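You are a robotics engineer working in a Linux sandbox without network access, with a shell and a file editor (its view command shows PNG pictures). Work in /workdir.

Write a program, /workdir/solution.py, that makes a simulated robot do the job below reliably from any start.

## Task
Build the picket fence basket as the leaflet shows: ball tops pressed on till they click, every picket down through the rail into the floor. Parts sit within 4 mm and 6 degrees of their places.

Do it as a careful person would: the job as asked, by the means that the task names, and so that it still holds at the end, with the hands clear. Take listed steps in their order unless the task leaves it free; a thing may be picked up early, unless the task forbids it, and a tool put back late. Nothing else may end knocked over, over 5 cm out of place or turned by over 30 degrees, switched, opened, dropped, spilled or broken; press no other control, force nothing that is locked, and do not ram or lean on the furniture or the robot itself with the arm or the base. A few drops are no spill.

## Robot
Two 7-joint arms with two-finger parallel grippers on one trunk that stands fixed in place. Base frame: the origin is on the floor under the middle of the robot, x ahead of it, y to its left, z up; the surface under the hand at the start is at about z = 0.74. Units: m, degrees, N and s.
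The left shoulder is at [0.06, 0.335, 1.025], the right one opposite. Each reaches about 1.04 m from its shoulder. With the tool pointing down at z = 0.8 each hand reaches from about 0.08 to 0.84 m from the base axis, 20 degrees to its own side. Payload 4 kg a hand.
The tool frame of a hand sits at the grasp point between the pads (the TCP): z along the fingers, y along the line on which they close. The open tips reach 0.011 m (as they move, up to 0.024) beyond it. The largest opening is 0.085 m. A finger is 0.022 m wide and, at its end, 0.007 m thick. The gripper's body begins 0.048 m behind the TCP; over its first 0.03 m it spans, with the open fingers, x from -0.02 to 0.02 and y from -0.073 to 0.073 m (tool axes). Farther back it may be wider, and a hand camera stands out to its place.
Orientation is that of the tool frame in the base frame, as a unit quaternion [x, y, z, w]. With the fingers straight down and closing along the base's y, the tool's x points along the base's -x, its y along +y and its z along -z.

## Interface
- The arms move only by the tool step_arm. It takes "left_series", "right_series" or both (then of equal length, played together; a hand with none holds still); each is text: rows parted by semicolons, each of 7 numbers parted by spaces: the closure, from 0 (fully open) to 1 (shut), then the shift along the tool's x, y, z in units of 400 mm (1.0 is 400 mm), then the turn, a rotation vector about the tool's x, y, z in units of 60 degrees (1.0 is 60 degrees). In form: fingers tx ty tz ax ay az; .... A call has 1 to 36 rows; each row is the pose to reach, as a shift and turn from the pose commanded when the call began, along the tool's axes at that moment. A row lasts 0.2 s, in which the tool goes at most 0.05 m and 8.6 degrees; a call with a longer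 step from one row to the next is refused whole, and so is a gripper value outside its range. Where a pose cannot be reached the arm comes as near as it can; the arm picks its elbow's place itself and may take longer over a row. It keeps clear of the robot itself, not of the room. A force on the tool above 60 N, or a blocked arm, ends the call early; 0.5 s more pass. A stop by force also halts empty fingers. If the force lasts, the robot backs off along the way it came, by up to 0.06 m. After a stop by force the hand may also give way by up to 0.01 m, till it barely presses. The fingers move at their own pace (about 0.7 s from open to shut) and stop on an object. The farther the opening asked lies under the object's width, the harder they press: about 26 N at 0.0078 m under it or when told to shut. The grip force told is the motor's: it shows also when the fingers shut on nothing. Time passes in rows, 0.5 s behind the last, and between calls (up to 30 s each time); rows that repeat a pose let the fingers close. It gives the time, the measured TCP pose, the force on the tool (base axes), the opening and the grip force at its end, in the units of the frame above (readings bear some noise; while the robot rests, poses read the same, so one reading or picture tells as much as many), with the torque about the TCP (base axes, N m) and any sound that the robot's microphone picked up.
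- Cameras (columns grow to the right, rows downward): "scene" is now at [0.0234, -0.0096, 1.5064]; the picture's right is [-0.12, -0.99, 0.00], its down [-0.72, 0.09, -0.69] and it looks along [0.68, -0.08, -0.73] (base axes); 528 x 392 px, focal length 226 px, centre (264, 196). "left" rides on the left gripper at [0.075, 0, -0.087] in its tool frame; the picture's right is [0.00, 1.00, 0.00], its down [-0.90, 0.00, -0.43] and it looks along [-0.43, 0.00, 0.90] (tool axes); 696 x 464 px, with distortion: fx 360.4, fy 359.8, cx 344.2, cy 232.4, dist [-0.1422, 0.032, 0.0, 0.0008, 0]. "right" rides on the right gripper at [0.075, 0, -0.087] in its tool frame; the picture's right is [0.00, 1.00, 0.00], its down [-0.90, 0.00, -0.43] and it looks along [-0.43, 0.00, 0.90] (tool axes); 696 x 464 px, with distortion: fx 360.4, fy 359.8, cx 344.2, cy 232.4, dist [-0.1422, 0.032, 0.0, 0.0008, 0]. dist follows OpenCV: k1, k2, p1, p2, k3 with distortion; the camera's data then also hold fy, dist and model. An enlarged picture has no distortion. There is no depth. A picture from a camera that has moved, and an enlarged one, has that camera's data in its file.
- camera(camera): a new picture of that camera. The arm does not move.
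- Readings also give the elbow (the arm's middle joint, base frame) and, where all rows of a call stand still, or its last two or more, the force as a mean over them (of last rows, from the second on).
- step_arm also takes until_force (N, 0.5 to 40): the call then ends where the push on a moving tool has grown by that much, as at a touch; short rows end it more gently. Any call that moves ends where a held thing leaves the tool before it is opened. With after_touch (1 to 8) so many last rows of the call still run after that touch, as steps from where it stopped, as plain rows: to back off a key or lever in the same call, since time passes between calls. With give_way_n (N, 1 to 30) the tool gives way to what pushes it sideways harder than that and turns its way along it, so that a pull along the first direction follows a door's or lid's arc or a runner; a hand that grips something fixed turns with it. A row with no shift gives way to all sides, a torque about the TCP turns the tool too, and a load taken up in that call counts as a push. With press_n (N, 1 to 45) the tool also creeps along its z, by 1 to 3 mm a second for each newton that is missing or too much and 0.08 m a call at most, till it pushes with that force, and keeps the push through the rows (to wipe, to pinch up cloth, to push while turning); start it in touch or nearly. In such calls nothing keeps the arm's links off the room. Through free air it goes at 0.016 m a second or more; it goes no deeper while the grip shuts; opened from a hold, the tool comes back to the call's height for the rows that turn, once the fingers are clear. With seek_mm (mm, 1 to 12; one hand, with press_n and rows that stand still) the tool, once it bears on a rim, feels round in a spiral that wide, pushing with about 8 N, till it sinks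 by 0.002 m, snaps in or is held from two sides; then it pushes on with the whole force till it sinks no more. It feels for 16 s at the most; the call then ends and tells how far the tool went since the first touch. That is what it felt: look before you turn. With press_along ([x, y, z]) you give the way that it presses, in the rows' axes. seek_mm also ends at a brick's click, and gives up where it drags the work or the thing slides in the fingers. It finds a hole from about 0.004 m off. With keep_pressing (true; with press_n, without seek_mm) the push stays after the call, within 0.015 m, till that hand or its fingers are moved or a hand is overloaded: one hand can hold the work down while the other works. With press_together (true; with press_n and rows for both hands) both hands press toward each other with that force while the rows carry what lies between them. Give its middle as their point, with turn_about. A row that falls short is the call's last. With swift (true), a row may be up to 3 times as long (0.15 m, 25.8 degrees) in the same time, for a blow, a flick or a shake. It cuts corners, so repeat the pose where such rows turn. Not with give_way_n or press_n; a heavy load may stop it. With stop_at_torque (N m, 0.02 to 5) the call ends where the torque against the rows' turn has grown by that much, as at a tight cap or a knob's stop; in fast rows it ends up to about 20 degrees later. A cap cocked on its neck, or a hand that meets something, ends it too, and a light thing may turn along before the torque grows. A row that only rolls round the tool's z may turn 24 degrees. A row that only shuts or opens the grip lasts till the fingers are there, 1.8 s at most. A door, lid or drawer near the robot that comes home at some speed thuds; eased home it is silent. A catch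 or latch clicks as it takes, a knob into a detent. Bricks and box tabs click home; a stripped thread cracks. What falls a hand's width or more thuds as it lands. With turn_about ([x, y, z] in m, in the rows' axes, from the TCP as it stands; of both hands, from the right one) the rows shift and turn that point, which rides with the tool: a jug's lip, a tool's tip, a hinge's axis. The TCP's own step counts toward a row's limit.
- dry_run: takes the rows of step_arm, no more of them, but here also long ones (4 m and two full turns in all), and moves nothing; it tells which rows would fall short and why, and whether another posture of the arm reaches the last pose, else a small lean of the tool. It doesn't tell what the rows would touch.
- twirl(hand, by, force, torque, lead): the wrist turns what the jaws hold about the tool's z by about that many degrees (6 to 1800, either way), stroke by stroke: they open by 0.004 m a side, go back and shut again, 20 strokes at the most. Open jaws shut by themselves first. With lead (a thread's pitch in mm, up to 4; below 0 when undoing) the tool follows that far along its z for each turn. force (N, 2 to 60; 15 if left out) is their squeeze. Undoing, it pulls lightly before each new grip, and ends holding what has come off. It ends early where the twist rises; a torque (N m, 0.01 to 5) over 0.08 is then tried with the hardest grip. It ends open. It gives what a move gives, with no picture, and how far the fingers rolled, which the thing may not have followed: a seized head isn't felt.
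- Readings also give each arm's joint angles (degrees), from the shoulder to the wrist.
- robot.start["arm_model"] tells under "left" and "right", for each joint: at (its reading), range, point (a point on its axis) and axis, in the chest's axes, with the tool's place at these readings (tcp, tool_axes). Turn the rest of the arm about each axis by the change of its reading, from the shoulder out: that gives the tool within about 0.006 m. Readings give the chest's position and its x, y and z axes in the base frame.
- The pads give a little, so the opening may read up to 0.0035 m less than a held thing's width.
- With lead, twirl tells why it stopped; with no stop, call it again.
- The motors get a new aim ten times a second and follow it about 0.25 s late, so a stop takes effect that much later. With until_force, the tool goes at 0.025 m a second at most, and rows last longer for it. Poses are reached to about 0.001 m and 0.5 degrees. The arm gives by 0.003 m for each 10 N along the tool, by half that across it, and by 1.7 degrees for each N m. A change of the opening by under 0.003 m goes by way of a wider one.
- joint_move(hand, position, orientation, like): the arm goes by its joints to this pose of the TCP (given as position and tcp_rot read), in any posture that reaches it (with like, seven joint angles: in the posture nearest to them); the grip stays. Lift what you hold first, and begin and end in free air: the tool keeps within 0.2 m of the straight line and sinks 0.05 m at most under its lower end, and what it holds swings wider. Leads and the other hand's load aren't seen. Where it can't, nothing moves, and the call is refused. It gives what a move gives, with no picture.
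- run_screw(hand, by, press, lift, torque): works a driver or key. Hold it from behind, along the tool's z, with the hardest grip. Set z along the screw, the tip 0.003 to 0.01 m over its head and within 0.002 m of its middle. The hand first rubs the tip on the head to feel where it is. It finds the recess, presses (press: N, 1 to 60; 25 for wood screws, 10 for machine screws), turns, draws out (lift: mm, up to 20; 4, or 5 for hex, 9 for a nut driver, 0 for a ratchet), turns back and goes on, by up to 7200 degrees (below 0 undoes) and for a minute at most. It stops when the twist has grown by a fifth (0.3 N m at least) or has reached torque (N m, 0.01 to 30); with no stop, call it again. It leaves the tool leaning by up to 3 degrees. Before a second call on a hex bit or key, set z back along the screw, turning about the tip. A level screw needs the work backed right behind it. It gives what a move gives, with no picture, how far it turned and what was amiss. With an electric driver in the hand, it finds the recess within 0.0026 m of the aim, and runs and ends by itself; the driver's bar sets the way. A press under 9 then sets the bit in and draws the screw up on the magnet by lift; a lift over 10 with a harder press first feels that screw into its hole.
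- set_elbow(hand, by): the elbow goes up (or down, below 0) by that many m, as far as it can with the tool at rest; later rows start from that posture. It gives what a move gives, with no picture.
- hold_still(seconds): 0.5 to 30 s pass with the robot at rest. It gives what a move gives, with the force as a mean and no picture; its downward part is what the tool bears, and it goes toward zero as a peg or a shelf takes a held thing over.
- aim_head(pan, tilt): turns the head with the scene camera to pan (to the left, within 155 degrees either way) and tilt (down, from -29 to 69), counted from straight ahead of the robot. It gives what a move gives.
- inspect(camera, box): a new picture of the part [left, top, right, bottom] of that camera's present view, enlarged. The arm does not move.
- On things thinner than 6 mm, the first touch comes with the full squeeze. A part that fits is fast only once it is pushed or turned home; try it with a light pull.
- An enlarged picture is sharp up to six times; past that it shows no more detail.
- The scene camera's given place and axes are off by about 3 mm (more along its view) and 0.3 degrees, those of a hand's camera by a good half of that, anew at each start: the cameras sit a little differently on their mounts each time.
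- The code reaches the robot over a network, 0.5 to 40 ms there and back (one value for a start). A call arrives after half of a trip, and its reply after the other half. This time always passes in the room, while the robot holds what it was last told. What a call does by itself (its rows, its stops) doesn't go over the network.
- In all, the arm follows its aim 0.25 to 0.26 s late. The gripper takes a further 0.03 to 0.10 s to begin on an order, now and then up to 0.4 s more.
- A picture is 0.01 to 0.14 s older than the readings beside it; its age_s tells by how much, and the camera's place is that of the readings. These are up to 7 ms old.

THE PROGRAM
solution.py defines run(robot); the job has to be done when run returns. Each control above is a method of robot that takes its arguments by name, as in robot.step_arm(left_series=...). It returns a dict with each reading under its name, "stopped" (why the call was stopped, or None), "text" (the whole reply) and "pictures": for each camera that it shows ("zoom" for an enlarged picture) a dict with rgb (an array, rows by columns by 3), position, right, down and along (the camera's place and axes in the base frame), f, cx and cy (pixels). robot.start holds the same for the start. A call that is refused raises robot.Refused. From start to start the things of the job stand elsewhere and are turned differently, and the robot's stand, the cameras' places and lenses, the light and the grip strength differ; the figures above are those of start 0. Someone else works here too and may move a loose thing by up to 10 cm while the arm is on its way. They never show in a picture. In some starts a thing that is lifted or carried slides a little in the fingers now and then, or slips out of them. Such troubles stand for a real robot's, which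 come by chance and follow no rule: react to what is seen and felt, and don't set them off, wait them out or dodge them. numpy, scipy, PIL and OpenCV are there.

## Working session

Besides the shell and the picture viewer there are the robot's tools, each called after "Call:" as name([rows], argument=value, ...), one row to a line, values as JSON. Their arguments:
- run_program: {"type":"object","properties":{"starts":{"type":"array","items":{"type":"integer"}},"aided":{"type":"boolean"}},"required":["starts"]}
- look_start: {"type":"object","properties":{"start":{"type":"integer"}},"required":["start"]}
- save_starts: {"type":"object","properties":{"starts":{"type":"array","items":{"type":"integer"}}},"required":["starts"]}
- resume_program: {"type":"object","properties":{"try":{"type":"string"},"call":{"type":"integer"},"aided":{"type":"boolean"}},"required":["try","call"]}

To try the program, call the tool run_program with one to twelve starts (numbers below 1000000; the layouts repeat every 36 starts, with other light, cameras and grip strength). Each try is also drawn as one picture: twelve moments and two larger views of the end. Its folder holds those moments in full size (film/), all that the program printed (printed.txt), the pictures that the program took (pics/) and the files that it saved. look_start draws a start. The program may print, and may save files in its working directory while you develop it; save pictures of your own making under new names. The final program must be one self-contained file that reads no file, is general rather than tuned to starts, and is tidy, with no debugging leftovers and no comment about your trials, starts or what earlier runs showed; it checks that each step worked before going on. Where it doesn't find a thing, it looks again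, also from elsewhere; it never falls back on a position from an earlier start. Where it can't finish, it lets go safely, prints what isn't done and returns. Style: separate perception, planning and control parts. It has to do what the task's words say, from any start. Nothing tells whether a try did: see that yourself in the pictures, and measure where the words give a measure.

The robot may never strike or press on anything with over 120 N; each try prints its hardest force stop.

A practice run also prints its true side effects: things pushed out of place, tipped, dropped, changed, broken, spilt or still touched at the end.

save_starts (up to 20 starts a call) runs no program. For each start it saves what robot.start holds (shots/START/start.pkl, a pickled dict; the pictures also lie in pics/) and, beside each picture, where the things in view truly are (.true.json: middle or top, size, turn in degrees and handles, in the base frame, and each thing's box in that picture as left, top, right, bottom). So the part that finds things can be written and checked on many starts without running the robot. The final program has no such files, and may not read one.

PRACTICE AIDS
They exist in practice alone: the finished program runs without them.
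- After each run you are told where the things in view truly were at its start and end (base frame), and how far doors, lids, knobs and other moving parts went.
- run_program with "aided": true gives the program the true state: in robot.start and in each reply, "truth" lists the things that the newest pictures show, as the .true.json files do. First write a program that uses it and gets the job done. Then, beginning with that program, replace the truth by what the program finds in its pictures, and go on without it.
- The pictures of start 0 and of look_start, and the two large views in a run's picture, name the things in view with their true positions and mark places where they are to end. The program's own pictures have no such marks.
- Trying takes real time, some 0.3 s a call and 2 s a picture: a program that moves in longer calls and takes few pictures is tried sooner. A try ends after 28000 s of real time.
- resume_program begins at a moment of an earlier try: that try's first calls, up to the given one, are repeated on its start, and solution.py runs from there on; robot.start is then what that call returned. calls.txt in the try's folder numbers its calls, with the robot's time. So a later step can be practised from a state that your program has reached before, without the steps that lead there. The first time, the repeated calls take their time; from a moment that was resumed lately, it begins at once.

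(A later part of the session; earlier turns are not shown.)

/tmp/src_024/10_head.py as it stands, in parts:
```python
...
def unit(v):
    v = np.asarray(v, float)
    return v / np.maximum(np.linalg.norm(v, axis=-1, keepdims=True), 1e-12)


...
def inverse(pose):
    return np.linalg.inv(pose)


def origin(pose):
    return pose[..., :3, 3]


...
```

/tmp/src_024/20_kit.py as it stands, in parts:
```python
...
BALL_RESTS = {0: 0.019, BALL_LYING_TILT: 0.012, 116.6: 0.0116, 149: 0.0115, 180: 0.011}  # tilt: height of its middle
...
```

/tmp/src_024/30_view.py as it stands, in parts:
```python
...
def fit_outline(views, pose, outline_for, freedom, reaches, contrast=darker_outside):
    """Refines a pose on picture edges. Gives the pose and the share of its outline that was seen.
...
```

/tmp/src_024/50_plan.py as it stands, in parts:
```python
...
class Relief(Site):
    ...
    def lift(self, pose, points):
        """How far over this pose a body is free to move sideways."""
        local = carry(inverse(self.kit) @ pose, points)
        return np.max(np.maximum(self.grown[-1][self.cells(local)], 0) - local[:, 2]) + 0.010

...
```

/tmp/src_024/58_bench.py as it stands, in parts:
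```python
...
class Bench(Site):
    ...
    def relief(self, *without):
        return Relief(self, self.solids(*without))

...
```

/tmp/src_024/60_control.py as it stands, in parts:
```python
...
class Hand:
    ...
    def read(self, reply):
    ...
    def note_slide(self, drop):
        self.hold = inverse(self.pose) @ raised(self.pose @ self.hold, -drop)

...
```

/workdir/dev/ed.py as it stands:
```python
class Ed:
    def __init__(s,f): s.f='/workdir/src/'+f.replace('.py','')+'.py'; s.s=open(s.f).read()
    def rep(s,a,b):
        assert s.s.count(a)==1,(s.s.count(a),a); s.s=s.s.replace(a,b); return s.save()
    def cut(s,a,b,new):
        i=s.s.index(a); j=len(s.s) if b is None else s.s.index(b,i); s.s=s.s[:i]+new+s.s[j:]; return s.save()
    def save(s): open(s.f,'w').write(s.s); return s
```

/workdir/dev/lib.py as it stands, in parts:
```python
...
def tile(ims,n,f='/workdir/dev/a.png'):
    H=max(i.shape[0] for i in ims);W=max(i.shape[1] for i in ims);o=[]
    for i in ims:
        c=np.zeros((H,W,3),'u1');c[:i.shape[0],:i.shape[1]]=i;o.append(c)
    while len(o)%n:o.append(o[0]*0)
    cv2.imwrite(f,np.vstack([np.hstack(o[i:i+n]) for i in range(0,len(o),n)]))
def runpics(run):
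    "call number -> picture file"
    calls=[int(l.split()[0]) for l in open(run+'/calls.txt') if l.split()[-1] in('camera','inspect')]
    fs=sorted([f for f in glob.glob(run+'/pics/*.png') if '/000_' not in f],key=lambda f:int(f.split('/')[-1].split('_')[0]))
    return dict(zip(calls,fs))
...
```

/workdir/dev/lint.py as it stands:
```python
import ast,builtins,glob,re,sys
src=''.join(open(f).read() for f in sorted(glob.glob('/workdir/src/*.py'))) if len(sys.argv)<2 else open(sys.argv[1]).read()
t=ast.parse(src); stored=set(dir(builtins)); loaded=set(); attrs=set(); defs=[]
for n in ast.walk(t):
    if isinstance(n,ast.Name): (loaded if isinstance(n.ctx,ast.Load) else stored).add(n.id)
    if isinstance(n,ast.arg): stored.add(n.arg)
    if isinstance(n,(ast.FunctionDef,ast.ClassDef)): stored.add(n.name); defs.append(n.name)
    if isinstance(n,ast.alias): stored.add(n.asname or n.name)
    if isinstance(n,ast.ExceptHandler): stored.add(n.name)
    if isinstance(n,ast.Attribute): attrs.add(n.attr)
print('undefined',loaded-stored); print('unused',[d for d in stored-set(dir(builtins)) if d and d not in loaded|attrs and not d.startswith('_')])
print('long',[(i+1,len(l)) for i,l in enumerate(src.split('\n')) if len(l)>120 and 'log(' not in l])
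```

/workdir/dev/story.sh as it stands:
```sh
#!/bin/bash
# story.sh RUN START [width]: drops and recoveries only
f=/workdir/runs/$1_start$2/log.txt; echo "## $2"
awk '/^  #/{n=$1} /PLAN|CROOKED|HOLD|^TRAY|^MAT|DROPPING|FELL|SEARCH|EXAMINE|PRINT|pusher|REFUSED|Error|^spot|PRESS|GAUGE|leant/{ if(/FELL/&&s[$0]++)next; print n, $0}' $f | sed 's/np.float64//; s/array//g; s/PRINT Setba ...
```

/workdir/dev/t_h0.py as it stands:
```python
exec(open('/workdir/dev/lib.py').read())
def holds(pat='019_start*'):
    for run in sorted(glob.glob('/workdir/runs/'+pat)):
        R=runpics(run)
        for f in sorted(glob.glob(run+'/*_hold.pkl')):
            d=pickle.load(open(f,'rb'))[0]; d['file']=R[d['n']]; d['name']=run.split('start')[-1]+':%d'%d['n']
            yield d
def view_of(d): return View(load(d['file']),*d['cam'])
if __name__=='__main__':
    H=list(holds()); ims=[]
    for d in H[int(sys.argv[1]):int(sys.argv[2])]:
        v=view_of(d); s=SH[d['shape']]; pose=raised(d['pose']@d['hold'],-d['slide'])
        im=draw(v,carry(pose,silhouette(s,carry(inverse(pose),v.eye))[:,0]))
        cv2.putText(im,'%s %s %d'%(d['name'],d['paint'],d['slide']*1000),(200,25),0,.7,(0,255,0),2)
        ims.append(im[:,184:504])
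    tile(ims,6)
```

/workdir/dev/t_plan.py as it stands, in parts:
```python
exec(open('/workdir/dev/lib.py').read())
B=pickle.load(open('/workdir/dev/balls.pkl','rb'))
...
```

```bash
cd /workdir; cat dev/calls.sh; sed -n 300,322p runs/025_start62/log.txt | cut -c1-190; grep -n "LIFT\|PRINT\|TRUE fence picket" runs/025_start68/log.txt | grep -B2 "PRINT" | cut -c1-120 | head -50; dev/story.sh 025 66 | head -20
```

```text
#!/bin/bash
# calls.sh RUN START FROM TO
awk -v a=$3 -v b=$4 '/^  #/{n=substr($1,2)+0} n>=a&&n<=b' /workdir/runs/$1_start$2/log.txt | sed -E "s/ [0-9]+s\/[0-9]+s//; s/ T \[[^]]*\]//; s/ q \[[^]]*\]//; s/\{'until_force': ([0-9]+)\}/u\1/; s/ +/ /g; s/\((right|left) hand\)//; s/fence //; s/ base \[[^]]*\]//" | cut -c1-${5:-130}
  #190 481s/770s r s4 [489.3  18.4 939.2] F [0.2, -0.7, -0.9] T [-0.05, 0.01, -0.02] w36.6 q [ 19  48 -39  63  22  82 -53]  
PLAN white picket 2.1 right -> [21. 88.] step 5 tilt 0; 0.3+1.3 lean 8 8 g [ -0.   -1.6 111.9] way 0
  #191 488s/778s r s19 [ 499.6 -348.5  935.2] F [0.6, -1.1, 0.8] T [0.01, -0.01, 0.04] w22.6 q [  -6   25  -12   97   14   60 -102]  
  #192 490s/781s r s8 [ 499.3 -348.7  897.8] F [-1.4, 0.1, -0.2] T [0.01, -0.01, 0.0] w22.6 q [  -6   28  -13  100   16   54 -105] {'until_force': 5} 
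  #193 492s/782s r s5 [ 499.3 -348.9  885.3] F [-0.4, 0.4, -0.7] T [0.01, 0.02, 0.02] w22.6 q [  -6   29  -12  102   17   52 -105] {'until_force': 5} 
  #194 492s/783s r s1 [ 499.1 -347.7  887.6] F [0.5, -0.5, -0.3] T [-0.02, 0.0, -0.04] w22.6 q [  -6   29  -12  101   17   52 -105] {'until_force': 5} 
  #195 493s/785s r s1 [ 499.3 -347.6  887.7] F [1.1, 0.4, 0.3] T [-0.02, -0.01, 0.03] w4.5 q [  -6   29  -12  101   17   52 -106]  
  #196 494s/787s r s3 [ 498.8 -347.9  917. ] F [-0.2, -0.2, -0.7] T [0.01, -0.04, 0.01] w0.0 q [  -6   26  -13   99   15   57 -104]  
        TRUE fence picket [-3.3  1.7 28.9] base [ -1.7  -0.3 -29. ] tilt 3 yaw -90.0 model 0.3 -0.5
SLIDE picket [-3.3  1.7 28.9] [ -1.7  -0.3 -29. ] 3
  #197 495s/788s r s1 [ 499.  -347.7  917.8] F [0.9, 0.3, 0.2] T [0.01, -0.01, 0.03] w0.0 q [  -6   26  -13   99   15   57 -104]  stopped in row 1 (right hand): the held thing left the tool;
PRINT Setback: the white picket slipped out of the fingers.
  #198 497s/791s r s7 [ 498.6 -347.7  947.9] F [-0.5, 0.3, 0.6] T [0.0, 0.01, 0.01] w0.0 q [  -6   24  -13   96   14   62 -103] {'until_force': 15} 
  #199 499s/795s r s22 [ 502.9 -367.3  911.2] F [1.1, -2.8, -5.8] T [0.22, 0.08, 0.01] w0.0 q [-14  26 -18 101  16  53 -76]  stops so far: 1, the hardest at 70 N | stopped in row 6 (right ha
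PRINT Setback: an arm was stopped on its way.
  #200 501s/798s r s7 [ 503.9 -363.9  945.1] F [-0.1, -0.2, -0.9] T [-0.02, 0.0, 0.01] w0.0 q [-14  24 -18  98  15  58 -74] {'until_force': 15} stops so far: 1, the hardest at 70 N
  #201 506s/802s r s18 [ 458.  -460.9 1078.7] F [0.0, 0.4, -0.7] T [-0.03, 0.01, -0.04] w0.0 q [-52  21 -49  82  16  84  43]  stops so far: 1, the hardest at 70 N
  #202 inspect {'camera': 'scene', 'box': [240, 156, 328, 222]}
TRAY [-0.1 -0.4  0. ] -0.04
  #203 inspect {'camera': 'scene', 'box': [287, 135, 454, 259]}
  #204 513s/812s r s23 [ 457.9 -420.6  996.9] F [-0.8, -0.6, 0.2] T [0.01, -0.05, 0.01] w85.1 q [-31  15 -12 100  -9  63 -89]  stops so far: 1, the hardest at 70 N
  #205 514s/813s r s3 [ 460.2 -419.  1016.4] F [0.7, 0.2, 0.4] T [0.0, -0.04, 0.02] w85.1 q [-30  14 -10  97 -10  67 -96]  stops so far: 1, the hardest at 70 N
  #206 camera {'camera': 'right'}
372:LIFT pink picket 28.5
374:        TRUE fence picket [ 17.5   0.6 -22.3] base [ 0.6  0.4 28.3] tilt 0 yaw -90.0 model 0.1 179.8
378:PRINT Setback: the pink picket slid in the fingers.
--
394:LIFT pink picket 26.5
396:        TRUE fence picket [ 16.5  -0.4 -20.8] base [-0.4  0.4 26.6] tilt 0 yaw -90.0 model 0.1 179.9
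400:PRINT Setback: the pink picket slid in the fingers.
--
426:LIFT pink picket 27.0
428:        TRUE fence picket [ 16.8   0.5 -21. ] base [ 0.5  0.6 26.8] tilt 0 yaw -90.0 model 0.2 -179.9
432:PRINT Setback: the pink picket slid in the fingers.
--
457:        TRUE fence picket [ 16.7   0.2 -23.1] base [ 0.2 -0.8 28.5] tilt 0 yaw -90.0 model 0.1 179.8
460:        TRUE fence picket [ 16.6  -0.1 -23.2] base [-0.1 -0.9 28.5] tilt 0 yaw -90.0 model 0.1 179.8
464:PRINT Setback: the pink picket slid in the fingers.
--
491:        TRUE fence picket [ 17.9   0.4 -22.7] base [ 0.3  0.4 28.9] tilt 0 yaw -90.0 model 0.1 179.8
494:        TRUE fence picket [ 17.4   0.1 -23.2] base [ 0.  -0.3 29. ] tilt 0 yaw -90.0 model 0.1 179.8
498:PRINT Setback: the pink picket slid in the fingers.
--
524:LIFT pink picket 27.5
526:        TRUE fence picket [ 16.6  -0.3 -21.7] base [-0.4 -0.  27.3] tilt 0 yaw -90.0 model 0.2 179.8
530:PRINT Setback: the pink picket slid in the fingers.
--
553:LIFT pink picket 27.0
555:        TRUE fence picket [ 16.6   0.1 -21.3] base [ 0.   0.1 27. ] tilt 0 yaw -90.0 model 0.1 -179.8
559:PRINT Setback: the pink picket slid in the fingers.
--
584:LIFT pink picket 28.0
586:        TRUE fence picket [ 17.7   0.1 -21.2] base [ 0.   1.1 27.6] tilt 0 yaw -90.0 model 0.1 179.9
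590:PRINT Setback: the pink picket slid in the fingers.
## 66
#137 !! the fingers missed the ball top.
#140 TRAY [0.1 0.1 0. ] 0.05
#142 spot [ 2.9 -335.3 -1. ] None
#162 FELL ball top [ 65.3 -87.9 104.3] 0 -22.0 [0.862, 0.892]
#162 spot [ -20.4 -280.9 -8. ] (([ -20. , -278.9, -1. ]), (0.0))
#162 PLAN ball top 23.4 PUSH right [ 0.1 -90. 0. ] with pink lean 16 in [-0. 0. -0.]
#172 pusher early -0.7 True
#183 TRAY [0.1 0.1 0. ] 0.04
#196 spot [ -20. -368.9 -1. ] (([ -19.4, -362.8, -1. ]), (0.0))
#196 PLAN ball top 0.9 right -> [-64. 88.] step 4 tilt 0; 0.4+0.4 lean 8 8
#206 PLAN white 5.7 right -> [21. 88.] step 5 tilt 0; 1.4+3.7 lean 30 30
#279 !! the pink slipped out of the fingers.
#282 TRAY [0.1 0. 0. ] -0.03
#289 FELL pink [ -50.9 -223.7 49.3] 1 -90.0 [0.752, 0.892]
#289 SEARCH pink [('0.36', -51, -223, 48, 1), ('0.35', -51, -223, 48, 1), ('0.35', -50, -223, 49, 1)]
#300 EXAMINE pink [ -50.9 -224. 48.3] tilt 0.5 slant 0.00 share 0.85 paint 1.00
#300 PLAN pink 6.8 right -> [64. 43.] step 6 tilt 0; 2.4+4.1 lean 38 38
#311 !! the pink slid in the fingers.
#315 TRAY [0. 0. 0.] -0.02
```

```bash
cd /workdir; for s in 66 68 69; do awk -v s=$s '/^  #/{n=$1} /^PLAN/{p=$0} /^LIFT/{if($NF>6||s==68)print s,n,$0, substr(p,index(p,"lean"),40)}' runs/025_start$s/log.txt; done; ls dev/*.py | tr '\n' ' '
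```

```text
66 #308 LIFT pink picket 19.5 lean 38 38 g [ -0.   -7.3 117.2] way 0
66 #330 LIFT pink picket 18.0 lean 38 38 g [ -0.   -7.3 117.2] way 0
68 #165 LIFT white picket 3.5 lean 30 30 g [  0.   6. 116.] way 0
68 #178 LIFT white picket -0.5 lean 22 22 g [ -0.   -4.6 114.7] way 0
68 #193 LIFT white picket -0.5 lean 30 30 g [ -0.  -6. 116.] way 0
68 #206 LIFT white picket -2.5 lean 8 8 g [ -0.   -1.6 111.9] way 0
68 #219 LIFT white picket -4.0 lean 15 15 g [ -0.   -3.1 113.3] way 0
68 #232 LIFT pink picket 28.5 lean 38 38 g [ -0.   -7.3 117.2] way 0
68 #247 LIFT pink picket 26.5 lean 38 38 g [ -0.   -7.3 117.2] way 0
68 #269 LIFT pink picket 27.0 lean 38 38 g [ -0.   -7.3 117.2] way 0
68 #288 LIFT pink picket 28.5 lean 38 38 g [ -0.   -7.3 117.2] way 0
68 #310 LIFT pink picket 28.5 lean 38 38 g [ -0.   -7.3 117.2] way 0
68 #333 LIFT pink picket 27.5 lean 38 38 g [ -0.   -7.3 117.2] way 0
68 #352 LIFT pink picket 27.0 lean 38 38 g [ -0.   -7.3 117.2] way 0
68 #373 LIFT pink picket 28.0 lean 38 38 g [ -0.   -7.3 117.2] way 0
68 #396 LIFT pink picket 6.0 lean 38 38 g [ -0.   -7.3 117.2] way 0
68 #409 LIFT pink picket -4.0 lean 30 30 g [ -0.  -6. 116.] way 0
68 #422 LIFT pink picket -1.0 lean 8 8 g [ -0.   -1.6 111.9] way 0
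68 #435 LIFT pink picket 1.0 lean 0 0 g [  0.    0.  110.5] way 0
68 #448 LIFT red heart picket -4.0 lean 8 8 g [ -0.   -1.6 131.4] way 0
69 #240 LIFT white picket 12.5 lean 8 8 g [  0.    1.6 111.9] way 0
dev/ball_in.py dev/base.py dev/bl.py dev/cheat.py dev/cmap.py dev/collect.py dev/crooked.py dev/debug.py dev/dropper.py dev/ed.py dev/lib.py dev/lint.py dev/mk_bp.py dev/mont.py dev/ortho.py dev/p_noise.py dev/pics.py dev/probe_lib.py dev/say.py dev/survey.py dev/t_b.py dev/t_b2.py dev/t_b3.py dev/t_col.py dev/t_f0.py dev/t_f1.py dev/t_fin.py dev/t_h0.py dev/t_h1.py dev/t_h2.py dev/t_held.py dev/t_held0.py dev/t_ik.py dev/t_mat.py dev/t_plan.py dev/t_post.py dev/t_rand.py dev/t_red.py dev/t_st.py dev/t_tray.py dev/t_why.py dev/t_x.py dev/tile.py dev/u.py dev/x_hold.py 
```

```bash
cd /workdir; cat dev/t_h2.py | head -40; cat > /tmp/v.py <<'EOF'
exec(open('/workdir/dev/lib.py').read())
ims=[]
for run,ns in (('025_start68',(165,232,247,396,409,422)),('025_start66',(308,330)),('025_start69',(240,))):
    R=runpics('/workdir/runs/'+run)
    for n in ns:
        im=cv2.imread(R[n])[200:464,270:420]; im=cv2.resize(np.clip(im*1.5,0,255).astype('u1'),None,fx=2,fy=2,interpolation=cv2.INTER_CUBIC); cv2.putText(im,run[9:]+':%d'%n,(4,16),0,.55,(0,255,0),2); ims.append(im)
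tile(ims,5)
EOF
python /tmp/v.py
```

```text
exec(open('/workdir/dev/t_h0.py').read().split("if __name__")[0])
def slide_of(view, shape, pose):
    slides = np.arange(-0.004, 0.029, 0.0005)
    corners = carry(pose, [(0, sign * shape.half_width(shape.top), shape.top) for sign in (-1, 1)])
    top = min(corners, key=lambda c: np.linalg.norm(c - view.eye))
    shade = view.colours(top - slides[:, None] * EZ)[:, 0]
    shade = ndimage.gaussian_filter1d(shade, 1)
    dark = np.argmin(shade)
    rise = -np.gradient(shade)
    return slides[dark], slides[np.argmax(rise * 3 - shade)], slides[np.argmax(rise * 6 - shade)], slides[np.argmax(rise)]
E=[]
for d in holds():
    if d['shape']!='post' or d['width']<.002: continue
    v=view_of(d); s=SH[d['shape']]; r=slide_of(v,s,d['pose']@d['hold']); e=mm(np.array(r)-d['slide']); E.append(e)
    if abs(e).max()>5.5: print(d['name'],d['paint'],mm(d['slide']),e)
print(np.median(E,0),np.percentile(np.abs(E),90,axis=0),len(E))
```

View /workdir/dev/a.png

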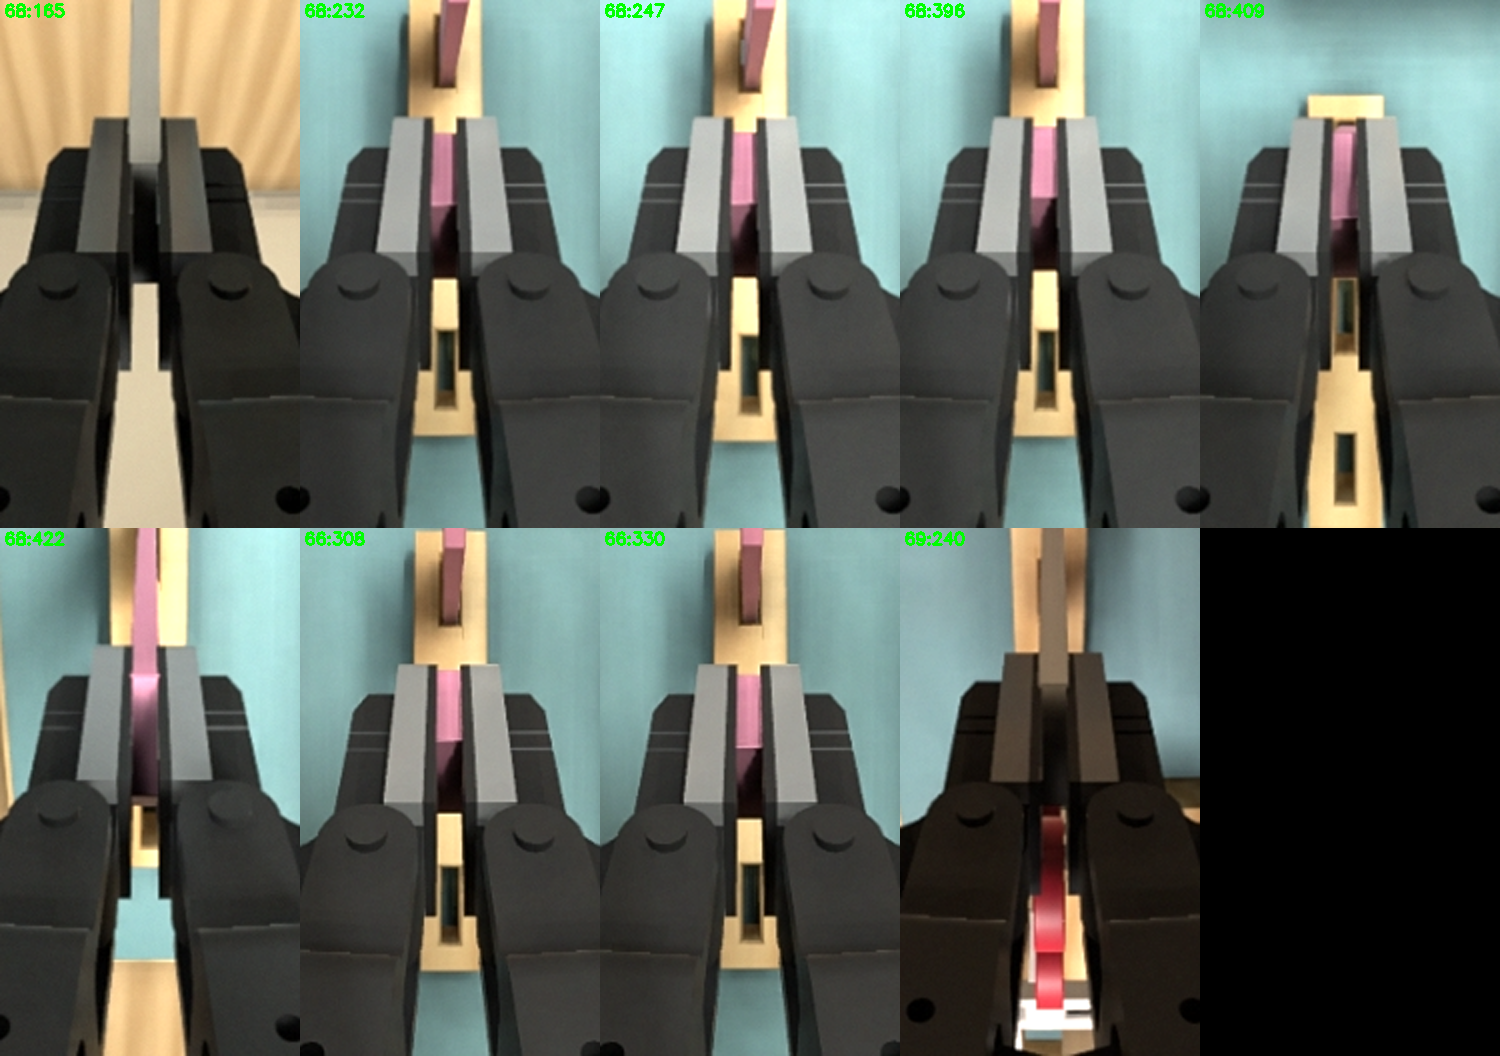

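```bash
cd /workdir/dev && cat > /tmp/e.py <<'EOF'
from ed import Ed
e=Ed('45_search')
e.rep('''    """How far a held picket has sunk under this pose. Its top shows as the end of the shade between the pads."""
''','''    """How far a held picket has sunk under this pose. Its top shows as the end of the shade between the pads.

    Gives 0 if the camera looks too nearly along the picket to tell.
    """
''')
e.rep('''    return slides[np.argmin(light + 3 * np.gradient(light))]
''','''    slide = slides[np.argmin(light + 3 * np.gradient(light))]
    return slide if slide * np.hypot(*unit(top - view.eye)[:2]) > 0.003 else 0.0
''')
Ed('70_job').rep('''            hand.note_slide(slide)
            self.lower''','''            self.lower''')
e=Ed('50_plan')
e.rep('''    needs = np.array([origin(pose)[2] + relief.lift(pose, points) for pose in line])
    needs[[0, -1]] = np.maximum(needs[[0, -1]], (origin(start)[2], origin(end)[2]))
''','''    levels = origin(start)[2], origin(end)[2]
    needs = np.maximum([origin(pose)[2] + relief.lift(pose, points) for pose in line], min(levels))
    needs[[0, -1]] = np.maximum(needs[[0, -1]], levels)
''')
Ed('40_find').rep('''    for tilt, heading in [(tilt, heading) for tilt in BALL_RESTS for heading in range(0, 360, 90 if tilt % 180 else 360)]:
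''','''    attitudes = [(tilt, heading) for tilt in BALL_RESTS for heading in (range(0, 360, 90) if tilt % 180 else [0])]
    for tilt, heading in attitudes:
''')
Ed('65_scout').rep('''            fits = [fit_outline(views, guess, mat_outline, [0.01, 0.01, 0, 0, 0, 2], (0.012, 0.008, 0.004, 0.002, 0.001),
                                warmth) for guess in (bench.kit, floor @ inverse(bench.floor) @ bench.kit)]
''','''            fits = [fit_outline(views, guess, mat_outline, [0.01, 0.01, 0, 0, 0, 2],
                                (0.012, 0.008, 0.004, 0.002, 0.001), warmth)
                    for guess in (bench.kit, floor @ inverse(bench.floor) @ bench.kit)]
''')
EOF
PYTHONPATH=. python /tmp/e.py; cd ..; dev/calls.sh 025 66 130 138; grep -h "^again\|^ballfit" runs/025_*/log.txt | awk '/ballfit/{print $4}' | sort -n | head -8 | tr '\n' ' '; for s in 71 72; do grep -B12 "^PRESS" runs/025_start$s/log.txt | sed -E "s/ T \[[^]]*\]//; s/ q \[[^]]*\]//" | cut -c1-130; done
```

```text
 #130 l s4 [535.7 -7.8 933.6] F [-0.2, 0.1, 0.5] w36.2 
PLAN ball top 3.7 right -> [-64. 88.] step 4 tilt 0; 1.8+0.9 lean 8 8 g [-1.2 0. -8.9] way 0
 #131 l s30 [ 459.7 460.3 1079.9] F [-0.6, -0.4, 0.6] w36.2 
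 #132 r s16 [ 602.2 -253.5 867.1] F [-0.9, 0.7, 0.1] w36.0 
 #133 r s14 [ 601.3 -253.5 798.9] F [-0.8, 0.2, 1.1] w36.0 u5 
 #134 r s5 [ 601.3 -253.5 788. ] F [0.3, -0.2, 0.5] w36.0 u5 
 #135 r s1 [ 600.5 -255.8 786.6] F [-1.0, -0.2, -0.3] w36.0 u5 
 #136 r s1 [ 600.5 -255.8 786.7] F [-0.8, -0.1, -0.2] w0.0 
 #137 r s1 [ 600.5 -255.8 786.7] F [0.8, 0.2, -0.2] w35.9 
PRINT Setback: the fingers missed the ball top.
 #138 r s15 [ 601.1 -255.8 857.8] F [-0.6, -0.7, 0.1] w35.9 u15 
0.70 0.76 0.79 0.79 0.79 0.80 0.80 0.80   #67 184s/316s l s1 [564.8  -8.1 860.1] F [-0.1, 0.4, 0.4] w17.7 {'until_force': 6} 
        TRUE fence post [ 0.9 -0.1 -1.1] base [0.5 0.7 1.1] tilt 1 yaw -104.0 model 0.4 135.2
  #68 186s/320s l s13 [565.   -7.  850.5] F [-0.3, -0.7, -0.6] w17.7 {'until_force': 6} stopped in row 8 (left hand): TOUCH
        TRUE fence post [ 0.7 -0.2 -0.7] base [0.3 0.6 0.7] tilt 0 yaw -104.0 model 0.4 135.3
PECK [1. 0. 0.] short 9.3
PUT post 2 9.3 9.3 0
  #69 188s/322s l s1 [565.8  -7.  851.3] F [0.8, 0.9, 0.1] w35.7  
  #70 189s/324s l s4 [565.2  -7.7 891.8] F [-0.2, 0.2, -1.1] w35.7  
  #71 191s/327s l s8 [565.2  -8.9 928.3] F [-0.1, 0.0, 0.2] w35.7  
  #72 193s/330s l s1 [565.2  -8.9 928.2] F [0.2, 0.3, -0.4] w0.3  
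  #73 195s/333s l s9 [565.1  -8.1 902.6] F [0.8, 0.0, -0.7] w0.3 {'until_force': 6} 
  #74 197s/337s l s10 [565.3  -8.3 897. ] F [-0.5, 0.2, -0.5] w0.3 {'until_force': 6} stopped in row 8 (left hand): TOUCH
PRESS post -0.0
  #97 276s/510s l s6 [ 664.8 -107.3  862.7] F [-0.4, -0.5, 0.0] w17.8 {'until_force': 6} 
        TRUE fence post [-0.6 -0.6 -0.2] base [0.2 0.8 0. ] tilt 0 yaw -90.0 model 0.1 30.0
  #98 279s/515s l s13 [ 663.8 -107.   853.2] F [0.0, 0.8, -0.2] w17.8 {'until_force': 6} stopped in row 9 (left hand): TOUCH
        TRUE fence post [-0.2 -0.6 -0.6] base [0.3 0.5 0.5] tilt 0 yaw -90.0 model 0.1 30.0
PECK [0. 0. 0.] short 9.5
PUT post 2 9.5 9.5 0
  #99 280s/518s l s1 [ 664.5 -107.5  854. ] F [0.2, -0.2, -0.1] w35.6  
  #100 281s/519s l s4 [ 664.1 -107.8  894.3] F [-0.2, 0.2, 0.1] w35.6  
  #101 284s/522s l s9 [ 660.8 -105.4  927.1] F [-0.4, 0.1, -0.9] w35.6  
  #102 285s/523s l s1 [ 660.8 -105.4  927.2] F [-0.6, -0.2, 0.1] w0.0  
  #103 287s/526s l s9 [ 659.8 -105.7  900.7] F [0.2, -0.5, 0.7] w0.0 {'until_force': 6} 
  #104 289s/530s l s10 [ 660.5 -107.1  896.9] F [0.2, -1.6, 1.3] w0.0 {'until_force': 6} stopped in row 7 (left hand): TOUCH
PRESS post 0.3
```

```bash
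cd /workdir && ls && ls dev src && wc -l src/*.py && cat dev/build.sh dev/clean.sh dev/sum.sh
```

```text
dev
pics
runs
shots
solution.py
src
src_v1
start0
dev:
a.png
ball_in.py
balls.pkl
base.py
bl.py
bp.pkl
build.sh
calls.sh
cheat.py
clean.sh
cmap.py
collect.py
crooked.py
debug.py
dropper.py
ed.py
lib.py
lint.py
m1.png
mk_bp.py
mont.py
ortho.py
p_noise.py
pics.py
probe_lib.py
say.py
story.sh
sum.sh
survey.py
t_b.py
t_b2.py
t_b3.py
t_col.py
t_f0.py
t_f1.py
t_fin.py
t_h0.py
t_h1.py
t_h2.py
t_held.py
t_held0.py
t_ik.py
t_mat.py
t_plan.py
t_post.py
t_rand.py
t_red.py
t_st.py
t_tray.py
t_why.py
t_x.py
tile.py
u.py
x_hold.py

src:
10_head.py
20_kit.py
30_view.py
40_find.py
45_search.py
50_plan.py
55_grasp.py
58_bench.py
59_planner.py
60_control.py
65_scout.py
70_job.py
   119 src/10_head.py
    96 src/20_kit.py
   328 src/30_view.py
   138 src/40_find.py
   260 src/45_search.py
   321 src/50_plan.py
   399 src/55_grasp.py
   189 src/58_bench.py
   106 src/59_planner.py
   217 src/60_control.py
   293 src/65_scout.py
   316 src/70_job.py
  2782 total
#!/bin/bash
# usage: build.sh [extra files...]
cd /workdir; cat src/*.py "$@" > solution.py; python -c "import ast;ast.parse(open('solution.py').read())" && wc -l solution.py
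#!/bin/bash
cd /workdir; cat src/*.py | grep -v '^ *log(.*$' > solution.py; python -c "import ast;ast.parse(open('solution.py').read())" && wc -l solution.py; python dev/lint.py solution.py
#!/bin/bash
# short summary of runs: sum.sh 012
for d in /workdir/runs/$1_start*; do echo "## $(basename $d)"; grep -h "${2:-PUT\|Error\|Setback\|REPOST\|leant\|REFUSED\|PRINT\|pushed\|stroke\|out of reach\|left the}" $d/log.txt | cut -c1-${3:-150}; done
```

```bash
cd /workdir && dev/build.sh dev/debug.py dev/collect.py && cat dev/debug.py | head -120
```

```text
2875 solution.py


# ---- development wrapper ----
import builtins as _b, time as _t, pickle as _p, traceback as _tb
np.set_printoptions(suppress=True, linewidth=220, precision=4)
_log = open('log.txt', 'w')
def log(*a): _b.print(*a, file=_log, flush=True)
def mm(v): return np.round(np.asarray(v) * 1000, 1)
_STD = ('time_s', 'left_', 'right_', 'chest', 'head', 'left joints', 'right joints')
class _Spy:
    def __init__(s, robot): s._r = robot; s.n = 0; s.truth = robot.start.get('truth'); s.last = robot.start; s.t0 = _t.time()
    def __getattr__(s, name):
        f = getattr(s._r, name)
        if name in ('start', 'Refused'): return f
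        def call(**kw):
            if s.n == CAP: s.n += 1; raise RuntimeError('too many calls')
            try: r = f(**kw)
            except s._r.Refused as e:
                s.n += 1; log('  #%d REFUSED' % s.n, name, e); raise
            s.n += 1
            if 'truth' in r: s.truth = r['truth']
            side = kw.get('hand') or ('left' if 'left_series' in kw else 'right' if 'right_series' in kw else None)
            if side and side + '_position' in r:
                s.last = r
                rows = kw.get(side + '_series', '').count(';') + 1
                log('  #%d %.0fs/%.0fs %s %s%d' % (s.n, r['time_s'], _t.time() - s.t0, side[0], name[:1], rows), mm(r[side + '_position']), 'F', r[side + '_ft_force'], 'T', r[side + '_ft_torque'], 'w%.1f' % (r[side + '_grip_width'] * 1000),
                    'q', np.round(r[side + '_joint angles']).astype(int), {k: v for k, v in kw.items() if k in ('until_force', 'press_n', 'seek_mm')} or '',
                    ' | '.join(l.replace('the force on the tool changed by as much as was asked; the commanded pose now lies on the row\'s line, as far along as the tool got','TOUCH')[:150] for l in r['text'].split('\n') if not l.startswith(_STD)))
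                for h in _HOOKS: h(side, r)
            elif name in ('camera', 'inspect'): log('  #%d' % s.n, name, kw)
            else: log('  #%d' % s.n, name, kw)
            return r
        return call
_HOOKS = []; CAP = 850
def dump(name, *things):
    _p.dump(things, open('%03d_%s.pkl' % (SPY.n, name), 'wb'))
_run = run
def run(robot):
    global SPY
    SPY = _Spy(robot)
    try: _run(SPY)
    except Exception:
        log(_tb.format_exc()); _b.print(_tb.format_exc()[-100:])
        SPY.camera(camera='scene'); SPY.camera(camera='left'); SPY.camera(camera='right')
def print(*a):
    log('PRINT', *a)
_init = Job.__init__
def _job_init(self, robot):
    global JOB
    JOB = self; _init(self, robot)
Job.__init__ = _job_init
def _track(side, r):
    hand = JOB.mover.hands[side]
    if hand.part and r.get('truth'):
        pose = shift(r[side + '_position']); pose[:3, :3] = Rotation.from_quat(r[side + '_tcp_rot']).as_matrix()
        s = hand.part.shape; c = carry(pose @ hand.hold, (s.foot + s.top) / 2 * EZ)
        t = min(r['truth'], key=lambda t: np.linalg.norm(t['centre'] - c) + (0 if s.name.split()[-1] in t['name'] else 1))
        d = pose[:3, :3].T @ (t['centre'] - c)
        if np.linalg.norm(d) < 0.06 or s is not BALL:
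            log('        TRUE', t['name'], mm(d), 'base', mm(t['centre'] - c), 'tilt', t['tilt'], 'yaw', t['yaw'], 'model', round(tilt_of(pose @ hand.hold), 1), round(yaw_of(pose @ hand.hold), 1))
        if 0.005 < np.linalg.norm(d) < 0.03: log('SLIDE', s.name, mm(d), mm(t['centre'] - c), t['tilt'])
_HOOKS.append(_track)

def describe(plan):
    if not np.isfinite(plan.cost): return 'NO WAY'
    if plan.stroke: return '%s %.1f PUSH %s %s with %s lean %.0f in %s' % (plan.part, plan.cost, plan.stroke.side, mm(plan.stroke.push), plan.picket, 180 - tilt_of(plan.stroke.start), mm(plan.stroke.way_in))
    T = plan.transfer
    return '%s %.1f %s%s -> %s step %d tilt %.0f; %.1f+%.1f lean %.0f %.0f g %s way %s' % (plan.part, plan.cost, T.pick.side, ' HANDOVER' * (T.offer is not None), mm(origin(plan.place.pose)[:2]), plan.place.step, tilt_of(plan.place.pose), T.pick.cost, T.put.cost, 180 - tilt_of(T.pick.tool), 180 - tilt_of(T.put.tool), mm(carry(T.pick.grasp.tool, FINGERTIP * EZ)), mm(T.pick.way_out) if T.pick.way_out.any() else 0)
```

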